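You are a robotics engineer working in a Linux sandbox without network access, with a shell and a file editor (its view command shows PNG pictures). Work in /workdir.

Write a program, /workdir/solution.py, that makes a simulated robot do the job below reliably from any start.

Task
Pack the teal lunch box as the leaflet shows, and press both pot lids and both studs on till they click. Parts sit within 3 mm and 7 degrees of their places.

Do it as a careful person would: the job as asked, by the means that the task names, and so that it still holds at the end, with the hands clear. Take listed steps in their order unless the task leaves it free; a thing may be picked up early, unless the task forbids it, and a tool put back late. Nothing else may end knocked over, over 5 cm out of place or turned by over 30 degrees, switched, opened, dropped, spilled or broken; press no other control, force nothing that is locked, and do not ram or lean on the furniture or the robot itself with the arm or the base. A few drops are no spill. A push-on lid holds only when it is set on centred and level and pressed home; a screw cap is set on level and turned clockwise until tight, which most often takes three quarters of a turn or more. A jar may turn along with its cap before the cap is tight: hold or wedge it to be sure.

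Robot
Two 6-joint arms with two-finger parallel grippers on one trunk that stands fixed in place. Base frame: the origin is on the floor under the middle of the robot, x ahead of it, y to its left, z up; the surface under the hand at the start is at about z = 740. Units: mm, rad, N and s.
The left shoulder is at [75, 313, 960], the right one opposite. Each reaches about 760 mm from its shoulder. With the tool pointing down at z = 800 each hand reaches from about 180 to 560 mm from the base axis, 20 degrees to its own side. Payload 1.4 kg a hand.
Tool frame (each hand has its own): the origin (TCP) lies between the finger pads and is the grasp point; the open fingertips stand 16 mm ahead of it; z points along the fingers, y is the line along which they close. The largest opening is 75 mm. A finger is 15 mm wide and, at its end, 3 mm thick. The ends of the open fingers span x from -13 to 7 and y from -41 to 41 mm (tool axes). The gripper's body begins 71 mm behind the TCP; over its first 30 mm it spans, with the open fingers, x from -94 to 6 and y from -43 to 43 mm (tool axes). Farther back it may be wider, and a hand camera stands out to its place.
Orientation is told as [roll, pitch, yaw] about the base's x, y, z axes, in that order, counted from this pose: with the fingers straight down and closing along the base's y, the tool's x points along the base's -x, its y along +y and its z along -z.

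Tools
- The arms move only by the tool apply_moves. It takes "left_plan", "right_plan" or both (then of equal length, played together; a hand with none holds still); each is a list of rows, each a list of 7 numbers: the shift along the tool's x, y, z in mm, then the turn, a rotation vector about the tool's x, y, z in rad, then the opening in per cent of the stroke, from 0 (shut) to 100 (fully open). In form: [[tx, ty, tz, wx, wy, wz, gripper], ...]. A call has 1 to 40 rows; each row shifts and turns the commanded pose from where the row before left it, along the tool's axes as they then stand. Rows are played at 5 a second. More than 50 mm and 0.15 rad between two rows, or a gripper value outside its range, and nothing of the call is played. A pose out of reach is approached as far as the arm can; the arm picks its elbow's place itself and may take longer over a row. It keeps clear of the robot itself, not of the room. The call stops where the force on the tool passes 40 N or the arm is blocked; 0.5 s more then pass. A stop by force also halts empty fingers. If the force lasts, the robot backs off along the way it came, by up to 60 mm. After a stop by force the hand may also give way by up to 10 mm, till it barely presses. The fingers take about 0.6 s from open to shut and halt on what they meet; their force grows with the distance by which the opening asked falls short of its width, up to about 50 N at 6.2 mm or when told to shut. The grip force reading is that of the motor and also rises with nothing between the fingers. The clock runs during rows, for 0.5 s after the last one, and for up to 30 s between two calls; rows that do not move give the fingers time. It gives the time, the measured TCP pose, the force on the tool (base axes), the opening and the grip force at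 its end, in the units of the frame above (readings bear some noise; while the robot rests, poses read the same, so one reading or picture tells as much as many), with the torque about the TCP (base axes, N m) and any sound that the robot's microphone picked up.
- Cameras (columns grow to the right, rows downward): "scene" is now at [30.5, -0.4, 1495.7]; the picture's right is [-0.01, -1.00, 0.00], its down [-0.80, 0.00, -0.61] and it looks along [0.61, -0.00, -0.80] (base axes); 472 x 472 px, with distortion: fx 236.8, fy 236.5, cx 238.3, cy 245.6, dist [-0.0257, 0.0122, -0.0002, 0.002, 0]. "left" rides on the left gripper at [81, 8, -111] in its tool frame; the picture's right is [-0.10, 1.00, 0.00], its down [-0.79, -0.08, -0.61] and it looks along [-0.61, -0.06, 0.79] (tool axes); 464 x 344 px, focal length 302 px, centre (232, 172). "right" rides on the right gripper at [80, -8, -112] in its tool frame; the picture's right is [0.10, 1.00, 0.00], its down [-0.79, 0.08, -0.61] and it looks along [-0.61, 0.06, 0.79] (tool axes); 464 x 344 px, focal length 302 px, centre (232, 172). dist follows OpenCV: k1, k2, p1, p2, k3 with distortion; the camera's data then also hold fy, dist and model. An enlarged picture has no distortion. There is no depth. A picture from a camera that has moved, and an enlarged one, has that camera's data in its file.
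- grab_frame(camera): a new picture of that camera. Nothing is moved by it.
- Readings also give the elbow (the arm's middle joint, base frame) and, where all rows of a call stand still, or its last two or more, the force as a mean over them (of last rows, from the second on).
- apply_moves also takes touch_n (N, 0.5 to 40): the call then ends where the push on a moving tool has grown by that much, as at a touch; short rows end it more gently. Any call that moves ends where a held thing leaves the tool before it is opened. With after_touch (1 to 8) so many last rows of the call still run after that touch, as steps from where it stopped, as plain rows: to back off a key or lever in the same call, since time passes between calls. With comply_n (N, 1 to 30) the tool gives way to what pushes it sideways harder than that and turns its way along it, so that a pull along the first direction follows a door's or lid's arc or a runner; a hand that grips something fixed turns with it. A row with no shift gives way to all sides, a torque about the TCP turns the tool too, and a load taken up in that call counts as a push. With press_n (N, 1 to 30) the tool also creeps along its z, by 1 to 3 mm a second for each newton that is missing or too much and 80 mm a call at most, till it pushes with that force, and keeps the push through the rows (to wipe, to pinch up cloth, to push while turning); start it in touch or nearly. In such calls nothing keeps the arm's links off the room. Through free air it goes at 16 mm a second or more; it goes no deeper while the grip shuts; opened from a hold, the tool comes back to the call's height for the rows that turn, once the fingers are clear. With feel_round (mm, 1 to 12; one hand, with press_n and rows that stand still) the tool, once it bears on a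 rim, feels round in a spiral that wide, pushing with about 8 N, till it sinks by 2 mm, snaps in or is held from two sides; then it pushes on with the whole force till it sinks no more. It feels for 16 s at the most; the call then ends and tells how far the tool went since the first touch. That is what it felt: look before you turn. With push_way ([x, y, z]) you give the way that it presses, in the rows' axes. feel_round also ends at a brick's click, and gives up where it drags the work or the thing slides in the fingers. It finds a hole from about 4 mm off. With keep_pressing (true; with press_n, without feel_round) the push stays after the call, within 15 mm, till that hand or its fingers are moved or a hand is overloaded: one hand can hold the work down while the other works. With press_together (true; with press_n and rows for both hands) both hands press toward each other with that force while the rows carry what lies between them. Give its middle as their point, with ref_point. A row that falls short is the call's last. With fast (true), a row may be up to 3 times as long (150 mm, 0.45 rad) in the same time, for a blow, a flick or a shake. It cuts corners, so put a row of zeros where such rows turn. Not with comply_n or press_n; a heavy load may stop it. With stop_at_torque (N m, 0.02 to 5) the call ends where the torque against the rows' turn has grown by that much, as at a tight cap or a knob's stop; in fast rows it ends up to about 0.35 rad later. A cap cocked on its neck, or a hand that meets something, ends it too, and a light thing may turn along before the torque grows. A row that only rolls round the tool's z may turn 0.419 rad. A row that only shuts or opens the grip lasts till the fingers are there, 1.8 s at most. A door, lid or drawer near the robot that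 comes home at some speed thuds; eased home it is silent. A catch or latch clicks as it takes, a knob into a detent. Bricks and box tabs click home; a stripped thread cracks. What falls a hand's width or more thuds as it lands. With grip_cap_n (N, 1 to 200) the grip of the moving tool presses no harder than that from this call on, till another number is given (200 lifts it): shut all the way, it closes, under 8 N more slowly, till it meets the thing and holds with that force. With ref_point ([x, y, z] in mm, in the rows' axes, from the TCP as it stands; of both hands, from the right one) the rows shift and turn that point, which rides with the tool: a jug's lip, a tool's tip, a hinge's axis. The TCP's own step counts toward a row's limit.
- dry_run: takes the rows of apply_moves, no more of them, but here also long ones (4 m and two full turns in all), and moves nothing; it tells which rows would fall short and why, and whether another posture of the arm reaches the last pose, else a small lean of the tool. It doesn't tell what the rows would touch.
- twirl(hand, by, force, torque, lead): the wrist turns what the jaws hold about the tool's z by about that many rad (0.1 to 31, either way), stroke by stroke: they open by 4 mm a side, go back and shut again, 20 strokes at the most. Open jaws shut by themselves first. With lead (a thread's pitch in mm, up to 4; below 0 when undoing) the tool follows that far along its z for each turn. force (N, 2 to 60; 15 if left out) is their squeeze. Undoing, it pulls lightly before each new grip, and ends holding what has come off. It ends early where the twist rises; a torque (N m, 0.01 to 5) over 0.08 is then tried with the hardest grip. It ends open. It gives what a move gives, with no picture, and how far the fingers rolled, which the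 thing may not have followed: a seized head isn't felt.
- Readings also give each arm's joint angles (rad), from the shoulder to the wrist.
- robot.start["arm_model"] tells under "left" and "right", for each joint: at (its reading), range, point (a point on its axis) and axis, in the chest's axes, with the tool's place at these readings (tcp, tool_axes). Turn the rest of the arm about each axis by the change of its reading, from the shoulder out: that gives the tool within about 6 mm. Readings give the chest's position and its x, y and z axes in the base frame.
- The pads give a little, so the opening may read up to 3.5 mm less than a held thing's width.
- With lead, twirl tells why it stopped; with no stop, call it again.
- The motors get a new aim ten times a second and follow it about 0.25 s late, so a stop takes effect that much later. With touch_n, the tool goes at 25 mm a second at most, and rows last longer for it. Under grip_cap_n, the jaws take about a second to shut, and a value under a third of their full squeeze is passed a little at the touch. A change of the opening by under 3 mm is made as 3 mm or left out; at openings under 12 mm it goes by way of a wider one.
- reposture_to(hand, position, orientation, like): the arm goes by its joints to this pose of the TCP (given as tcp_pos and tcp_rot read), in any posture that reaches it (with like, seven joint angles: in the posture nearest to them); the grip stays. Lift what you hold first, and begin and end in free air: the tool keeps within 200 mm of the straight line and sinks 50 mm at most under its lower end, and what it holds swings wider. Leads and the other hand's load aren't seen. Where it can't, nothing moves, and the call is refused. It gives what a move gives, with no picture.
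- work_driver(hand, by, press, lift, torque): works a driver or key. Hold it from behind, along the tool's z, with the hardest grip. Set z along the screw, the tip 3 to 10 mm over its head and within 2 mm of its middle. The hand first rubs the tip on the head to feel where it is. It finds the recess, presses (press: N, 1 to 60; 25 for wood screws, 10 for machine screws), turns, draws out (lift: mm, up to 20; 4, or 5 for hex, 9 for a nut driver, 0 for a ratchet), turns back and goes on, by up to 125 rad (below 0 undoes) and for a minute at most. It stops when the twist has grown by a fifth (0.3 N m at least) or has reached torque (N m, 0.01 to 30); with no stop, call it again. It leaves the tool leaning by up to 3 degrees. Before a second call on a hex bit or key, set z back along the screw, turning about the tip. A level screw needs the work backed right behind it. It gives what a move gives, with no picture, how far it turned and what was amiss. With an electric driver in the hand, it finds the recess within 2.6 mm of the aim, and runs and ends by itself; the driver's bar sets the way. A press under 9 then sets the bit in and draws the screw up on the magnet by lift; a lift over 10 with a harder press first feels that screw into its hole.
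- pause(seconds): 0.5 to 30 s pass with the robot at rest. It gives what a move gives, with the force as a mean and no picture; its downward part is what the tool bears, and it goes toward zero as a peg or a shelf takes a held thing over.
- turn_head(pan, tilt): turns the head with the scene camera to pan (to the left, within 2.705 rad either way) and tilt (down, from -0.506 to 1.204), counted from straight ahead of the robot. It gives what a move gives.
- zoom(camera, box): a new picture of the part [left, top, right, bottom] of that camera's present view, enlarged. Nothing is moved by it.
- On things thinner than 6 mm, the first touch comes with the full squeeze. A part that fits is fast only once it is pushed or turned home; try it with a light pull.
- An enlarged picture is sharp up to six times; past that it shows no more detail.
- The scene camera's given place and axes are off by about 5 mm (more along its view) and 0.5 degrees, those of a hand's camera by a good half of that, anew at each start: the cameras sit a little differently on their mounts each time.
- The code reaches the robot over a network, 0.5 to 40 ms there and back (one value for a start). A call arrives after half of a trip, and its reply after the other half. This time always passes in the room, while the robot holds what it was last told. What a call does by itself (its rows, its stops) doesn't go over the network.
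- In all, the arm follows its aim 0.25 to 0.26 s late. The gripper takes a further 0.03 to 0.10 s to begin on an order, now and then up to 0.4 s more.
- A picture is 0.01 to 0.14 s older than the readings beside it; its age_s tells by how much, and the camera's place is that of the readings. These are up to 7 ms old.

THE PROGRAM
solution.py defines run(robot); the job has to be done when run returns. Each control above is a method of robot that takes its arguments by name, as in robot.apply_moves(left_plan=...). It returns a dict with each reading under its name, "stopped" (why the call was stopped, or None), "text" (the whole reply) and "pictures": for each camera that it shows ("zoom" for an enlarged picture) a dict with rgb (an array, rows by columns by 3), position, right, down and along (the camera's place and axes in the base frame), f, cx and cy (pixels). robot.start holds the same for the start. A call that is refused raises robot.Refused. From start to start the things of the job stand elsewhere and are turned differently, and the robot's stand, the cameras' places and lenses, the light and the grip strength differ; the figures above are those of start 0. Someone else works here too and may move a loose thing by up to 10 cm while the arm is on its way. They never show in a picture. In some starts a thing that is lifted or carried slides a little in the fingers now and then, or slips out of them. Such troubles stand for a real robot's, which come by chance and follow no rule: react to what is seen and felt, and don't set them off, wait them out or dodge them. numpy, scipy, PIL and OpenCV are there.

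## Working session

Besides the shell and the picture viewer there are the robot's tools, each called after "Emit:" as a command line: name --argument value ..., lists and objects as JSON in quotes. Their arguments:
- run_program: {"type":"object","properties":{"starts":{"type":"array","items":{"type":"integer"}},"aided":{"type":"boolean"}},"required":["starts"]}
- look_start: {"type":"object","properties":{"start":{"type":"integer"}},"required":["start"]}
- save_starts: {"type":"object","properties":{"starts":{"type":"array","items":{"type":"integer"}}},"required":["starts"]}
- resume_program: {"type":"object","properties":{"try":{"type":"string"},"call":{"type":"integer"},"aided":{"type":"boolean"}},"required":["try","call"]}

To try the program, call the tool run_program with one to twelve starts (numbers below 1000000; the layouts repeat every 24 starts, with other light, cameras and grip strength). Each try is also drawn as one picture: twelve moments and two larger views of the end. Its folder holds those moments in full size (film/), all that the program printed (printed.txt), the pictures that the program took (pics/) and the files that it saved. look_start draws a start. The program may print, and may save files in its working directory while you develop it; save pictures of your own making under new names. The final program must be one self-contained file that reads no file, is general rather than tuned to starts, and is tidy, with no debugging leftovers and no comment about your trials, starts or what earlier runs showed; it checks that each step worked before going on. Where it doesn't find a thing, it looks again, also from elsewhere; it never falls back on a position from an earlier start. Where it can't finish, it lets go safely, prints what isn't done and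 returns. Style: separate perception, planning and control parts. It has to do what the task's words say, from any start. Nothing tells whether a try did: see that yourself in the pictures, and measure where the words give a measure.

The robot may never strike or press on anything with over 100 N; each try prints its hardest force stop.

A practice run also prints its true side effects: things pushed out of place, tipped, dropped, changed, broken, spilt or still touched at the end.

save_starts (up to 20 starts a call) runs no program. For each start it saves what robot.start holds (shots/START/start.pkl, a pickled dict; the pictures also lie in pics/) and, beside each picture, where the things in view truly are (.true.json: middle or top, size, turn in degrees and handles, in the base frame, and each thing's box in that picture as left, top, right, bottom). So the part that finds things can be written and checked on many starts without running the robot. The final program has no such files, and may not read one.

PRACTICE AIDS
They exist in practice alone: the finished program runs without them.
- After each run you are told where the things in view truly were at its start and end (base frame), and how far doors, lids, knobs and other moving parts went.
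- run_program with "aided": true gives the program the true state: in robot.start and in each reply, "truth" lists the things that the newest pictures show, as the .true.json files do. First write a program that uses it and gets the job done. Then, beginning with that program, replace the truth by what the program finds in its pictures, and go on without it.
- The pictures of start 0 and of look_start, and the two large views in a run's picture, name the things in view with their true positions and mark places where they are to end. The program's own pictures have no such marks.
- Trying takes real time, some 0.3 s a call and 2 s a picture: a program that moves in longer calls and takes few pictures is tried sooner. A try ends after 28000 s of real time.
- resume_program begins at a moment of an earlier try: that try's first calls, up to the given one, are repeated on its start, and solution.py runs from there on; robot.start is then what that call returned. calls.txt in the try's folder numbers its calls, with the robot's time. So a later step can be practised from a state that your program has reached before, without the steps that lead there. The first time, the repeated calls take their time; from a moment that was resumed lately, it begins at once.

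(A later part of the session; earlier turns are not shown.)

View /workdir/tmp/a.png

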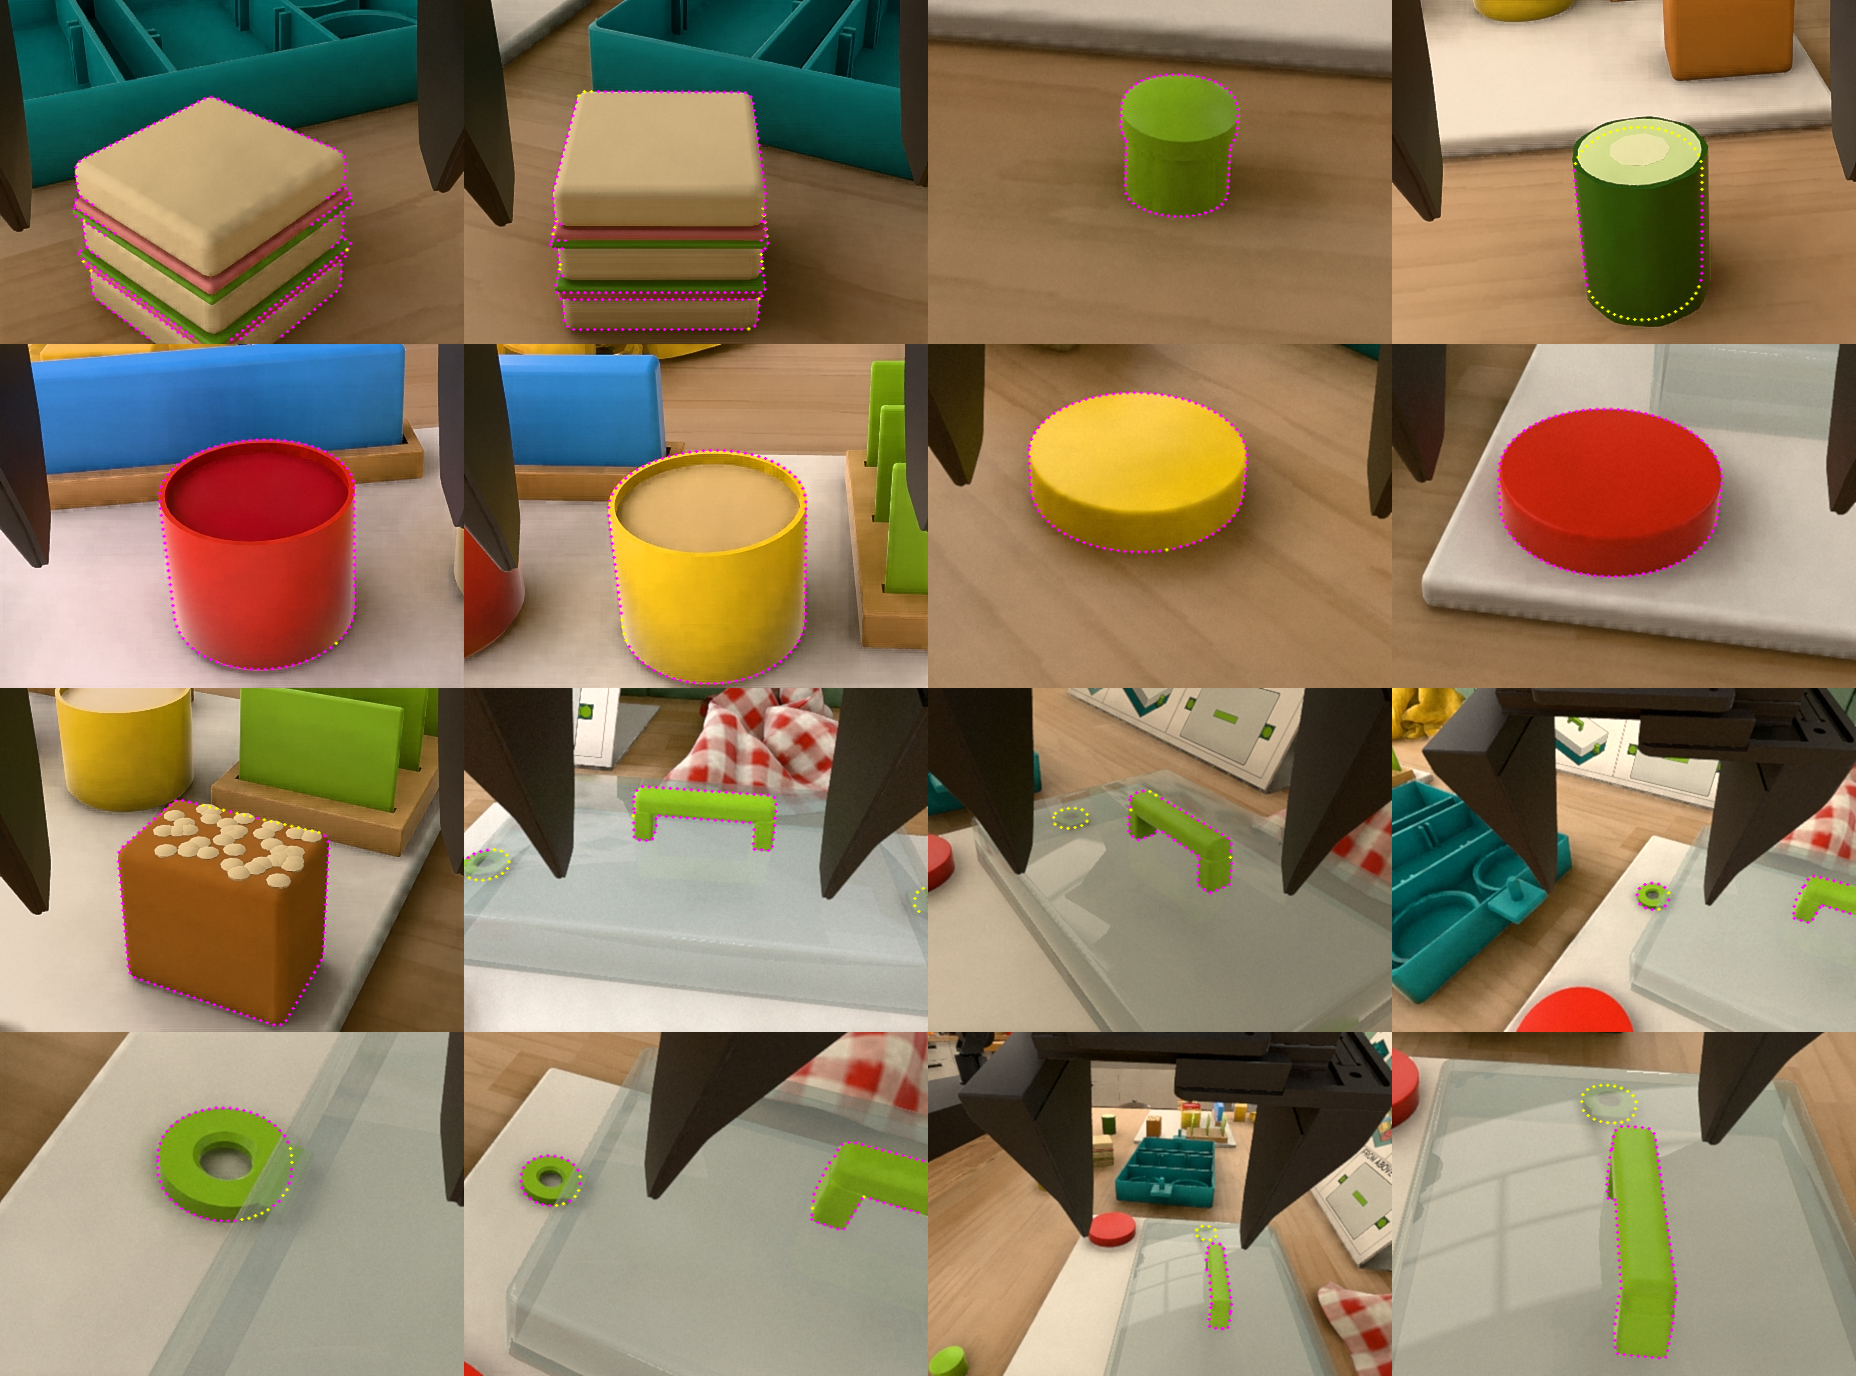

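```bash
cd /workdir; ls -la . src dev runs; wc -l src/*.py dev/*.py
```

```text
.:
total 64
drwxr-xr-x  9 agent agent  4096 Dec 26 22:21 .
drwxr-xr-x 22 root  root   4096 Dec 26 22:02 ..
drwxr-xr-x  2 agent agent  4096 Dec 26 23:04 dev
-rw-r--r--  1 agent agent   635 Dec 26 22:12 mont.py
drwxr-xr-x  2 agent agent  4096 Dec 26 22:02 pics
drwxr-xr-x 26 agent agent  4096 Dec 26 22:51 runs
drwxr-xr-x 14 agent agent  4096 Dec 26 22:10 shots
-rw-r--r--  1 agent agent 13122 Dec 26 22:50 solution.py
drwxr-xr-x  2 agent agent  4096 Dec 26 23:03 src
drwxr-xr-x  3 agent agent  4096 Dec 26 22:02 start0
drwxr-xr-x  2 agent agent  4096 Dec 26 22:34 tmp
-rw-r--r--  1 agent agent   813 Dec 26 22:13 truth.py

dev:
total 140
drwxr-xr-x 2 agent agent 4096 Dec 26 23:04 .
drwxr-xr-x 9 agent agent 4096 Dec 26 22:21 ..
-rw-r--r-- 1 agent agent 2094 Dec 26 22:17 base0.py
-rw-r--r-- 1 agent agent 2101 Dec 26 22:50 base1.py
-rw-r--r-- 1 agent agent 2762 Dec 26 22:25 boxfit.py
-rw-r--r-- 1 agent agent 1868 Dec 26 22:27 boxfit2.py
-rw-r--r-- 1 agent agent  716 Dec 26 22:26 boxfit3.py
-rw-r--r-- 1 agent agent 2038 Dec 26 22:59 col1.py
-rw-r--r-- 1 agent agent 2099 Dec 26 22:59 col2.py
-rw-r--r-- 1 agent agent 1524 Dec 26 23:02 common.py
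-rw-r--r-- 1 agent agent 1004 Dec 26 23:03 dbg.py
-rw-r--r-- 1 agent agent  318 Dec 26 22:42 e1.py
-rw-r--r-- 1 agent agent  162 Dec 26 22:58 e10.py
-rw-r--r-- 1 agent agent  980 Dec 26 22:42 e2.py
-rw-r--r-- 1 agent agent  364 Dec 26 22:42 e3.py
-rw-r--r-- 1 agent agent  217 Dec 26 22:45 e4.py
-rw-r--r-- 1 agent agent  369 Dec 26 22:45 e5.py
-rw-r--r-- 1 agent agent 1108 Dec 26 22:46 e6.py
-rw-r--r-- 1 agent agent  835 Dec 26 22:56 e7.py
-rw-r--r-- 1 agent agent  774 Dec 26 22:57 e8.py
-rw-r--r-- 1 agent agent 1136 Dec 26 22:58 e9.py
-rw-r--r-- 1 agent agent 3638 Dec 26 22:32 finger.py
-rw-r--r-- 1 agent agent 2921 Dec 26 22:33 finger2.py
-rw-r--r-- 1 agent agent 1759 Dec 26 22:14 kin.py
-rw-r--r-- 1 agent agent 1849 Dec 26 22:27 kinfit.py
-rw-r--r-- 1 agent agent 1019 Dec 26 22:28 kinfit2.py
-rw-r--r-- 1 agent agent 2622 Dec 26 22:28 kinfit3.py
-rw-r--r-- 1 agent agent 1881 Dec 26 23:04 pf1.py
-rw-r--r-- 1 agent agent 3791 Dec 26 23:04 pf2.py
-rw-r--r-- 1 agent agent 3079 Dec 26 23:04 pfit.py
-rw-r--r-- 1 agent agent 1811 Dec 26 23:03 sv1.py
-rw-r--r-- 1 agent agent 1131 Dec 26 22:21 t1.py
-rw-r--r-- 1 agent agent 5169 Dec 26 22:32 vis0.py
-rw-r--r-- 1 agent agent 3205 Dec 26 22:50 x9.py

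runs:
total 104
drwxr-xr-x 26 agent agent 4096 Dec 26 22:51 .
drwxr-xr-x  9 agent agent 4096 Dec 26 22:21 ..
drwxr-xr-x  4 agent agent 4096 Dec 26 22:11 002_start0
drwxr-xr-x  4 agent agent 4096 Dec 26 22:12 003_start0
drwxr-xr-x  4 agent agent 4096 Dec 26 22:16 004_start0
drwxr-xr-x  4 agent agent 4096 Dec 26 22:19 005_start0
drwxr-xr-x  4 agent agent 4096 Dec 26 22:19 005_start4
drwxr-xr-x  4 agent agent 4096 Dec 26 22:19 005_start7
drwxr-xr-x  4 agent agent 4096 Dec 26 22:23 006_start0
drwxr-xr-x  4 agent agent 4096 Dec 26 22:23 006_start8
drwxr-xr-x  4 agent agent 4096 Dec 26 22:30 007_start1
drwxr-xr-x  4 agent agent 4096 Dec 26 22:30 007_start3
drwxr-xr-x  4 agent agent 4096 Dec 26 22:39 008_start0
drwxr-xr-x  4 agent agent 4096 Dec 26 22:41 008_start1
drwxr-xr-x  4 agent agent 4096 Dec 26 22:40 008_start10
drwxr-xr-x  4 agent agent 4096 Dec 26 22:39 008_start11
drwxr-xr-x  4 agent agent 4096 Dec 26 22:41 008_start2
drwxr-xr-x  4 agent agent 4096 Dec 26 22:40 008_start3
drwxr-xr-x  4 agent agent 4096 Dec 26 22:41 008_start4
drwxr-xr-x  4 agent agent 4096 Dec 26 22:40 008_start5
drwxr-xr-x  4 agent agent 4096 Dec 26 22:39 008_start6
drwxr-xr-x  4 agent agent 4096 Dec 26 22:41 008_start7
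drwxr-xr-x  4 agent agent 4096 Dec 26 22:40 008_start8
drwxr-xr-x  4 agent agent 4096 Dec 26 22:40 008_start9
drwxr-xr-x  4 agent agent 4096 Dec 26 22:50 009_start0
drwxr-xr-x  4 agent agent 4096 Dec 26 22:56 010_start0

src:
total 64
drwxr-xr-x 2 agent agent  4096 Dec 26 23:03 .
drwxr-xr-x 9 agent agent  4096 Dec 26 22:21 ..
-rw-r--r-- 1 agent agent   255 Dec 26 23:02 _head.py
-rw-r--r-- 1 agent agent  4519 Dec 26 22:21 a_geom.py
-rw-r--r-- 1 agent agent  3083 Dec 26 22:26 b_kin.py
-rw-r--r-- 1 agent agent  8216 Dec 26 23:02 c_parts.py
-rw-r--r-- 1 agent agent 14147 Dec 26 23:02 d_vision.py
-rw-r--r-- 1 agent agent 11266 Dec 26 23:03 e_world.py
   11 src/_head.py
  137 src/a_geom.py
   59 src/b_kin.py
  167 src/c_parts.py
  255 src/d_vision.py
  230 src/e_world.py
   43 dev/base0.py
   43 dev/base1.py
   42 dev/boxfit.py
   30 dev/boxfit2.py
   16 dev/boxfit3.py
   29 dev/col1.py
   27 dev/col2.py
   36 dev/common.py
   15 dev/dbg.py
    8 dev/e1.py
    4 dev/e10.py
   19 dev/e2.py
    7 dev/e3.py
    7 dev/e4.py
    8 dev/e5.py
   20 dev/e6.py
   12 dev/e7.py
   13 dev/e8.py
   15 dev/e9.py
   57 dev/finger.py
   45 dev/finger2.py
   31 dev/kin.py
   31 dev/kinfit.py
   21 dev/kinfit2.py
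   40 dev/kinfit3.py
   26 dev/pf1.py
   42 dev/pf2.py
   48 dev/pfit.py
   28 dev/sv1.py
   13 dev/t1.py
  103 dev/vis0.py
   51 dev/x9.py
 1789 total
```

```bash
cd /workdir; cat src/_head.py src/a_geom.py src/b_kin.py src/c_parts.py
```

```text
import itertools
from dataclasses import dataclass, field
from functools import cached_property

import cv2
import numpy as np
from scipy.ndimage import gaussian_filter1d
from scipy.spatial import ConvexHull
from scipy.spatial.transform import Rotation


# ----------------------------------------------------------------------------------------------
# Geometry
# ----------------------------------------------------------------------------------------------

EX, EY, EZ = np.eye(3)
DOWN = np.diag([-1.0, 1.0, -1.0])  # tool axes with the fingers down, closing along the base's y


def unit(v):
    return np.asarray(v, float) / (np.linalg.norm(v, axis=-1, keepdims=True) + 1e-12)


def turn(vector):
    return cv2.Rodrigues(np.asarray(vector, float))[0]


def turn_vector(R):
    return Rotation.from_matrix(R).as_rotvec()


def turn_onto(a, b):
    """The smallest rotation that takes the direction a to b."""
    axis = np.cross(a, b)
    return turn(unit(axis) * np.arctan2(np.linalg.norm(axis), np.dot(a, b)))


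def pose(R=np.eye(3), p=(0, 0, 0)):
    T = np.eye(4)
    T[:3, :3], T[:3, 3] = R, p
    return T


def shift(x, y, z):
    return pose(p=(x, y, z))


def spin(axis, degrees):
    return pose(turn(axis * np.radians(degrees)))


def inverse(T):
    return pose(T[:3, :3].T, -T[:3, :3].T @ T[:3, 3])


def apply(T, points):
    return np.asarray(points, float) @ T[:3, :3].T + T[:3, 3]


def nudged(T, step):
    """T shifted by step[:3] and turned about its own origin by step[3:], in the outer axes."""
    return pose(turn(step[3:]) @ T[:3, :3], T[:3, 3] + step[:3])


def difference(T, origin):
    """The step that nudges origin onto T."""
    return np.r_[T[:3, 3] - origin[:3, 3], turn_vector(T[:3, :3] @ origin[:3, :3].T)]


def raised(T, height):
    return shift(0, 0, height) @ T


def gap(A, B):
    """Distance (mm) and angle (degrees) between two poses."""
    step = difference(A, B)
    return np.linalg.norm(step[:3]), np.degrees(np.linalg.norm(step[3:]))


def between(A, B, share):
    return nudged(A, difference(B, A) * share)


def heading(T):
    return np.degrees(np.arctan2(T[1, 0], T[0, 0]))


def ring(radius, z, count=48, centre=(0, 0)):
    angle = np.arange(count) * 2 * np.pi / count
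    return np.c_[centre[0] + radius * np.cos(angle), centre[1] + radius * np.sin(angle), np.full(count, float(z))]


def rectangle(xs, ys, z, corner=0.0):
    """Outline of a level rectangle with rounded corners."""
    points = []
    for k, (x, y) in enumerate([(xs[1] - corner, ys[1] - corner), (xs[0] + corner, ys[1] - corner),
                                (xs[0] + corner, ys[0] + corner), (xs[1] - corner, ys[0] + corner)]):
        for angle in (k + np.linspace(0, 1, 5 if corner else 1)) * np.pi / 2:
            points.append((x + corner * np.cos(angle), y + corner * np.sin(angle), z))
    return np.array(points, float)


def layers(zs, edge):
    """Heights and insets of the slices through a prism whose top and bottom edges are rounded."""
    angles = np.linspace(0, np.pi / 2, 4) if edge else [0.0]
    return [(z + way * edge * (1 - np.sin(a)), edge * (1 - np.cos(a))) for z, way in zip(zs, (1, -1)) for a in angles]


def block(xs, ys, zs, edge=0.0, corner=0.0):
    corner = max(corner, edge)
    return np.vstack([rectangle((xs[0] + d, xs[1] - d), (ys[0] + d, ys[1] - d), z, corner - d)
                      for z, d in layers(zs, edge)])


def cylinder(radius, zs, edge=0.0, centre=(0, 0), count=48):
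    return np.vstack([ring(radius - d, z, count, centre) for z, d in layers(zs, edge)])


def both(size):
    return -size / 2, size / 2


class Solid:
    """A convex body, as the planes that bound it."""

    def __init__(self, corners):
        self.corners = np.asarray(corners, float)
        planes = ConvexHull(self.corners).equations
        _, first = np.unique(planes.round(3) + 0.0, axis=0, return_index=True)
        self.normals, self.offsets = planes[first, :3], planes[first, 3]
        self.centre = (self.corners.min(0) + self.corners.max(0)) / 2
        self.radius = np.linalg.norm(self.corners - self.centre, axis=1).max()

    def distance(self, points):
        """Distance of the points from the body, never overstated; negative inside."""
        return (points @ self.normals.T + self.offsets).max(axis=-1)

    def hides(self, eye, points, margin):
        """Which points the body, grown by margin, hides from the eye."""
        start = self.normals @ eye + self.offsets - margin
        slope = (points - eye) @ self.normals.T
        slope = np.where(np.abs(slope) < 1e-9, 1e-9, slope)
        share = -start / slope
        enter = np.where(slope < 0, share, 0.0).max(axis=1)
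        leave = np.where(slope > 0, share, 1.0).min(axis=1)
        return (enter < leave) & (enter < 1.0)


# ----------------------------------------------------------------------------------------------
# Arm kinematics
# ----------------------------------------------------------------------------------------------

HANDS = ("left", "right")


class Kinematics:
    """Closed-form kinematics of one arm. Joints: azimuth, shoulder, elbow, wrist pitch, wrist swing, roll."""

    SHOULDER_OFFSET, UPPER_ARM, WRIST = 20.0, 264.0, 74.0
    FOREARM, FOREARM_BEND = np.hypot(245.0, 60.0), np.arctan2(60.0, 245.0)
    TOOL = np.array([44.0, 0.0, 166.3])  # the TCP, seen from where the last two axes cross
    LOW = np.array([-2.58, -1.53, 0.04, -1.53, -1.53, -2.059])
    HIGH = np.array([2.58, 2.05, 3.05, 1.53, 1.53, 2.059])

    def __init__(self, hand):
        self.base = np.array([60.0, 300.0 if hand == "left" else -300.0, 960.0])

    def chain(self, q):
        """Tool pose, and a point on and the direction of each joint's axis."""
        R = turn(EZ * q[0])
        shoulder = self.base + R[:, 0] * self.SHOULDER_OFFSET
        elbow = shoulder + R @ turn(EY * q[1])[:, 2] * self.UPPER_ARM
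        wrist = elbow + R @ turn(EY * (q[1] + q[2] - self.FOREARM_BEND))[:, 2] * self.FOREARM
        link = R @ turn(EY * (q[1] + q[2] + q[3]))
        cross = wrist + link[:, 2] * self.WRIST
        tool = link @ turn(EX * q[4]) @ turn(EZ * q[5])
        points = np.array([self.base, shoulder, elbow, wrist, cross, cross])
        axes = np.array([EZ, R[:, 1], R[:, 1], R[:, 1], link[:, 0], tool[:, 2]])
        return pose(tool, cross + tool @ self.TOOL), points, axes

    def joints(self, T):
        """Joint angles for tool poses (..., 4, 4), and how much of the arm's stretch is left (mm)."""
        R = T[..., :3, :3]
        cross = T[..., :3, 3] - R @ self.TOOL - self.base
        azimuth = np.arctan2(cross[..., 1], cross[..., 0])
        out = np.stack([np.cos(azimuth), np.sin(azimuth), 0 * azimuth], -1)
        side = np.stack([-np.sin(azimuth), np.cos(azimuth), 0 * azimuth], -1)
        x, y, z = R[..., 0], R[..., 1], R[..., 2]
        pitch = np.arctan2((z * out).sum(-1), z[..., 2]) % (2 * np.pi)
        swing = -np.arcsin(np.clip((z * side).sum(-1), -1, 1))
        roll = np.arctan2((x * side).sum(-1), (y * side).sum(-1))
        r = (cross * out).sum(-1) - self.SHOULDER_OFFSET - self.WRIST * np.sin(pitch)
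        h = cross[..., 2] - self.WRIST * np.cos(pitch)
        span = np.hypot(r, h)
        a, b = self.UPPER_ARM, self.FOREARM
        bend = np.arccos(np.clip((span ** 2 - a * a - b * b) / (2 * a * b), -1, 1))
        shoulder = np.arctan2(r, h) - np.arctan2(b * np.sin(bend), a + b * np.cos(bend))
        elbow = bend + self.FOREARM_BEND
        return np.stack([azimuth, shoulder, elbow, pitch - shoulder - elbow, swing, roll], -1), a + b - span

    def ease(self, T):
        """Above 0 where the arm reaches the poses; 1 or more where it is well inside all its limits."""
        q, stretch = self.joints(T)
        room = np.minimum(q - self.LOW, self.HIGH - q).min(-1)
        return np.minimum((stretch - 8.0) / 30.0, (room - 0.08) / 0.2)


# ----------------------------------------------------------------------------------------------
# The parts, as convex pieces in their own axes (mm)
# ----------------------------------------------------------------------------------------------

TABLE = 740.0
ROUND = 24  # a round part is treated as having this many like sides


@dataclass(eq=False)
class Kind:
    """Shape, colours and handling of one kind of thing."""
    name: str
    size: tuple  # of the block or cylinder about the origin that the fingers take
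    colours: tuple  # that its surface shows
    sides: int = 2  # how many turns about z leave it looking the same
    two_way: bool = True  # the same upside down
    topples: bool = True  # may lie on its side or its top
    squeeze: float = 25.0  # N
    outlines: list = field(default_factory=list)  # (corners, colour, style of the edge)
    solids: list = field(default_factory=list)  # (Solid, colour)
    seats: list = field(default_factory=list)  # (kind, pose) of what it is made to hold

    def solid(self, corners, colour=None):
        self.solids.append((Solid(corners), colour))
        return self

    def outline(self, corners, colour, style="outer"):
        self.outlines.append((corners, colour, style))
        return self

    def piece(self, corners, colour):
        return self.solid(corners, colour).outline(corners, colour)

    @cached_property
    def corners(self):
        points = np.vstack([solid.corners for solid, _ in self.solids])
        return points[ConvexHull(points).vertices]

    @cached_property
    def radius(self):
        return np.linalg.norm(self.corners, axis=1).max()

    @cached_property
    def symmetries(self):
        return np.array([spin(EZ, 360 * k / self.sides) @ spin(EX, flip)
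                         for flip in (0, 180)[:1 + self.two_way] for k in range(self.sides)])

    @cached_property
    def rests(self):
        """The ways in which it can lie on a level top, upright first."""
        lying = [spin(EX, 90)] + [spin(EY, 90)] * (self.sides == 2) + [spin(EX, 180)] * (not self.two_way)
        return [np.eye(4)] + lying * self.topples

    def standing(self, T, level):
        """T raised or lowered so that the thing's lowest point is at that level."""
        return raised(T, level - apply(T, self.corners)[:, 2].min())


def brick(name, size, colour, edge, also=(), **traits):
    return Kind(name, size, (colour, *also), **traits).piece(block(*map(both, size), edge), colour)


def drum(name, width, height, colour, edge=0.0, also=(), **traits):
    kind = Kind(name, (width, width, height), (colour, *also), sides=ROUND, **traits)
    return kind.piece(cylinder(width / 2, both(height), edge), colour)


def make_sandwich():
    kind = Kind("sandwich", (51, 51, 46), ("bread", "ham", "green"), sides=4, squeeze=GENTLE)
    kind.piece(block(both(50), both(50), both(12), 2.5), "bread")
    for way in (-1, 1):
        for width, zs, edge, colour in ((53, (6, 8), 0.8, "green"), (51, (8, 11), 1.2, "ham"),
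                                        (50, (11, 23), 3.0, "bread")):
            kind.piece(block(both(width), both(width), sorted(way * z for z in zs), edge), colour)
    return kind


def make_stud():
    kind = Kind("stud", (20, 20, 20), ("lime",), sides=ROUND, two_way=False)
    kind.piece(cylinder(10.5, (4, 10), 1.0, count=24), "lime").piece(cylinder(9, (-10, 4), 0.5, count=24), "lime")
    return kind.outline(ring(4.5, -10.05, 24), "lime", "hole")


def make_lid():
    """The clear lid; its origin is in the middle of the handle's bar."""
    kind = Kind("clear lid", (66, 10, 10), ("lime",), two_way=False, topples=False, squeeze=45.0)
    kind.piece(block(both(66), both(10), both(10), 2.0), "lime")
    kind.solid(block(both(217), both(146), (-LID_DROP, -21)), "clear")
    for way in (-1, 1):
        kind.piece(block(sorted((way * 23, way * 33)), both(10), (-21, -4), 1.0), "lime")
        kind.piece(cylinder(12, (-LID_DROP, 4 - LID_DROP), centre=(way * PEG_X, 0), count=24), "lime")
    return kind


def make_box():
    """The lunch box; its origin is on the table under its middle, and x points to the pots' end."""
    kind = Kind("lunch box", (217.3, 146, RIM), ("teal",), sides=1, two_way=False, topples=False)
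    kind.outline(block(both(217.3), both(146), (0, RIM), 1.5, 6.0), "teal")
    kind.outline(rectangle(both(211.9), both(140.6), RIM, 1.0), "teal", "dark")
    kind.solid(block(both(215), both(144), (0, FLOOR)), "teal")
    for x in (-41.9, -22.9, 42.1):
        kind.solid(block((x - 1.4, x + 1.4), both(141), (0, 29.5)), "teal")
        kind.outline(rectangle((x - 1.4, x + 1.4), both(142), 29.5), "teal", "bright")
    for way in (-1, 1):
        kind.solid(block(sorted((way * 105.9, way * 108.6)), both(144), (0, RIM)), "teal")
        kind.solid(block(both(215), sorted((way * 70.3, way * 73)), (0, RIM)), "teal")
        kind.piece(block(sorted((way * 107.6, way * 135)), both(27.4), (RIM - 5.4, RIM), 1.0, 1.5), "teal")
        kind.piece(np.vstack([cylinder(3.8, (RIM, 48), centre=(way * PEG_X, 0), count=16),
                              ring(2.8, 50, 16, (way * PEG_X, 0))]), "teal")
        kind.outline(ring(30, 12.8, centre=(POT_X, way * POT_Y)), "teal", "bright")
        kind.outline(ring(26.5, 12.8, centre=(POT_X, way * POT_Y)), "teal", "dark")
    return kind


def make_board(name, sides):
    kind = Kind(name, (304, 226, 10), ("white",), sides=sides, two_way=False, topples=False)
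    return kind.piece(block(both(304), both(226), (0, 10), 2.0), "white")


def make_food_board():
    """The board with the dividers' rack and the ice pack's stand."""
    kind = make_board("food board", sides=1)
    kind.piece(block((69, 142), (4, 104), (10, 22), 1.0), "wood")
    kind.piece(block((-140, 8), (79, 105), (10, 20), 1.0), "wood")
    kind.seats = [(DIVIDER, shift(105.5, y, 35)) for y in (19, 54, 89)] + [(ICE_PACK, shift(-66, 92, 35))]
    return kind


def make_leaflet():
    kind = Kind("leaflet", (420, 100, 280), ("white",), sides=1, two_way=False, topples=False)
    return kind.piece(apply(spin(EX, -15), block(both(420), (0, 2), (0, 297))), "white")


GENTLE = 4.5  # N, a squeeze that leaves no dent in soft food
FLOOR, RIM, PEG_X, POT_X, POT_Y, LID_DROP = 2.5, 31.3, 122.1, 74.7, 35.0, 51.0

DIVIDER = brick("divider", (61, 3, 50), "lime", 0.8)
ICE_PACK = brick("ice pack", (138, 15, 50), "blue", 3.0, squeeze=40.0)
SANDWICH = make_sandwich()
CHEESE = brick("cheese", (48, 32, 44), "yellow", 2.0, squeeze=GENTLE)
FLAPJACK = brick("flapjack", (48, 32, 42), "brown", 3.0, also=("bread",), two_way=False, squeeze=GENTLE)
CUCUMBER = drum("cucumber", 34.8, 44, "green", also=("pale",), squeeze=GENTLE)
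RED_POT = drum("red pot", 52, 42, "red", two_way=False, squeeze=15.0)
YELLOW_POT = drum("yellow pot", 52, 42, "yellow", also=("bread",), two_way=False, squeeze=15.0)
RED_LID = drum("red pot lid", 58, 12, "red", 0.8, two_way=False, squeeze=15.0)
YELLOW_LID = drum("yellow pot lid", 58, 12, "yellow", 0.8, two_way=False, squeeze=15.0)
STUD, CLEAR_LID, BOX = make_stud(), make_lid(), make_box()
FOOD_BOARD, LID_BOARD, LEAFLET = make_food_board(), make_board("lid board", sides=2), make_leaflet()

PLATFORM = Solid(block((-200, 152), (-480, 480), (815, 895)))  # the slab that carries the arms

# A finger from tip to root, in the tool's axes: z, least x, most x, inner face, outer face (y beyond the opening).
FINGER = np.array([(16, -3.5, 5.35, 0.2, 2.05), (14.5, -4.1, 6.15, -0.35, 2.65), (11, -5.4, 4.95, -0.9, 4.05),
                   (6, -10.4, 4.9, -0.75, 5.0), (0, -16.5, 4.9, -0.55, 6.05), (-8, -24.2, 5.2, 0.0, 7.15),
                   (-14, -29.4, 5.9, 0.3, 8.35), (-22, -35.9, 6.1, 0.7, 11.6), (-32, -44, 6.1, 1.1, 15.7),
                   (-42, -52.2, 5.75, 1.55, 20.4), (-50, -58.8, 4.55, 1.9, 24.4)])
PALM = block((-94, 7), both(128), (-135, -52))
STROKE = 75.0


def fingers(width, slices=range(len(FINGER))):
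    """The pieces of both fingers between those slices, at an opening."""
    return [np.array([(x, way * (width / 2 + y), z) for z, x0, x1, y0, y1 in FINGER[first:last + 1]
                      for x in (x0, x1) for y in (y0, y1)])
            for way in (-1, 1) for first, last in itertools.pairwise(slices)]
```

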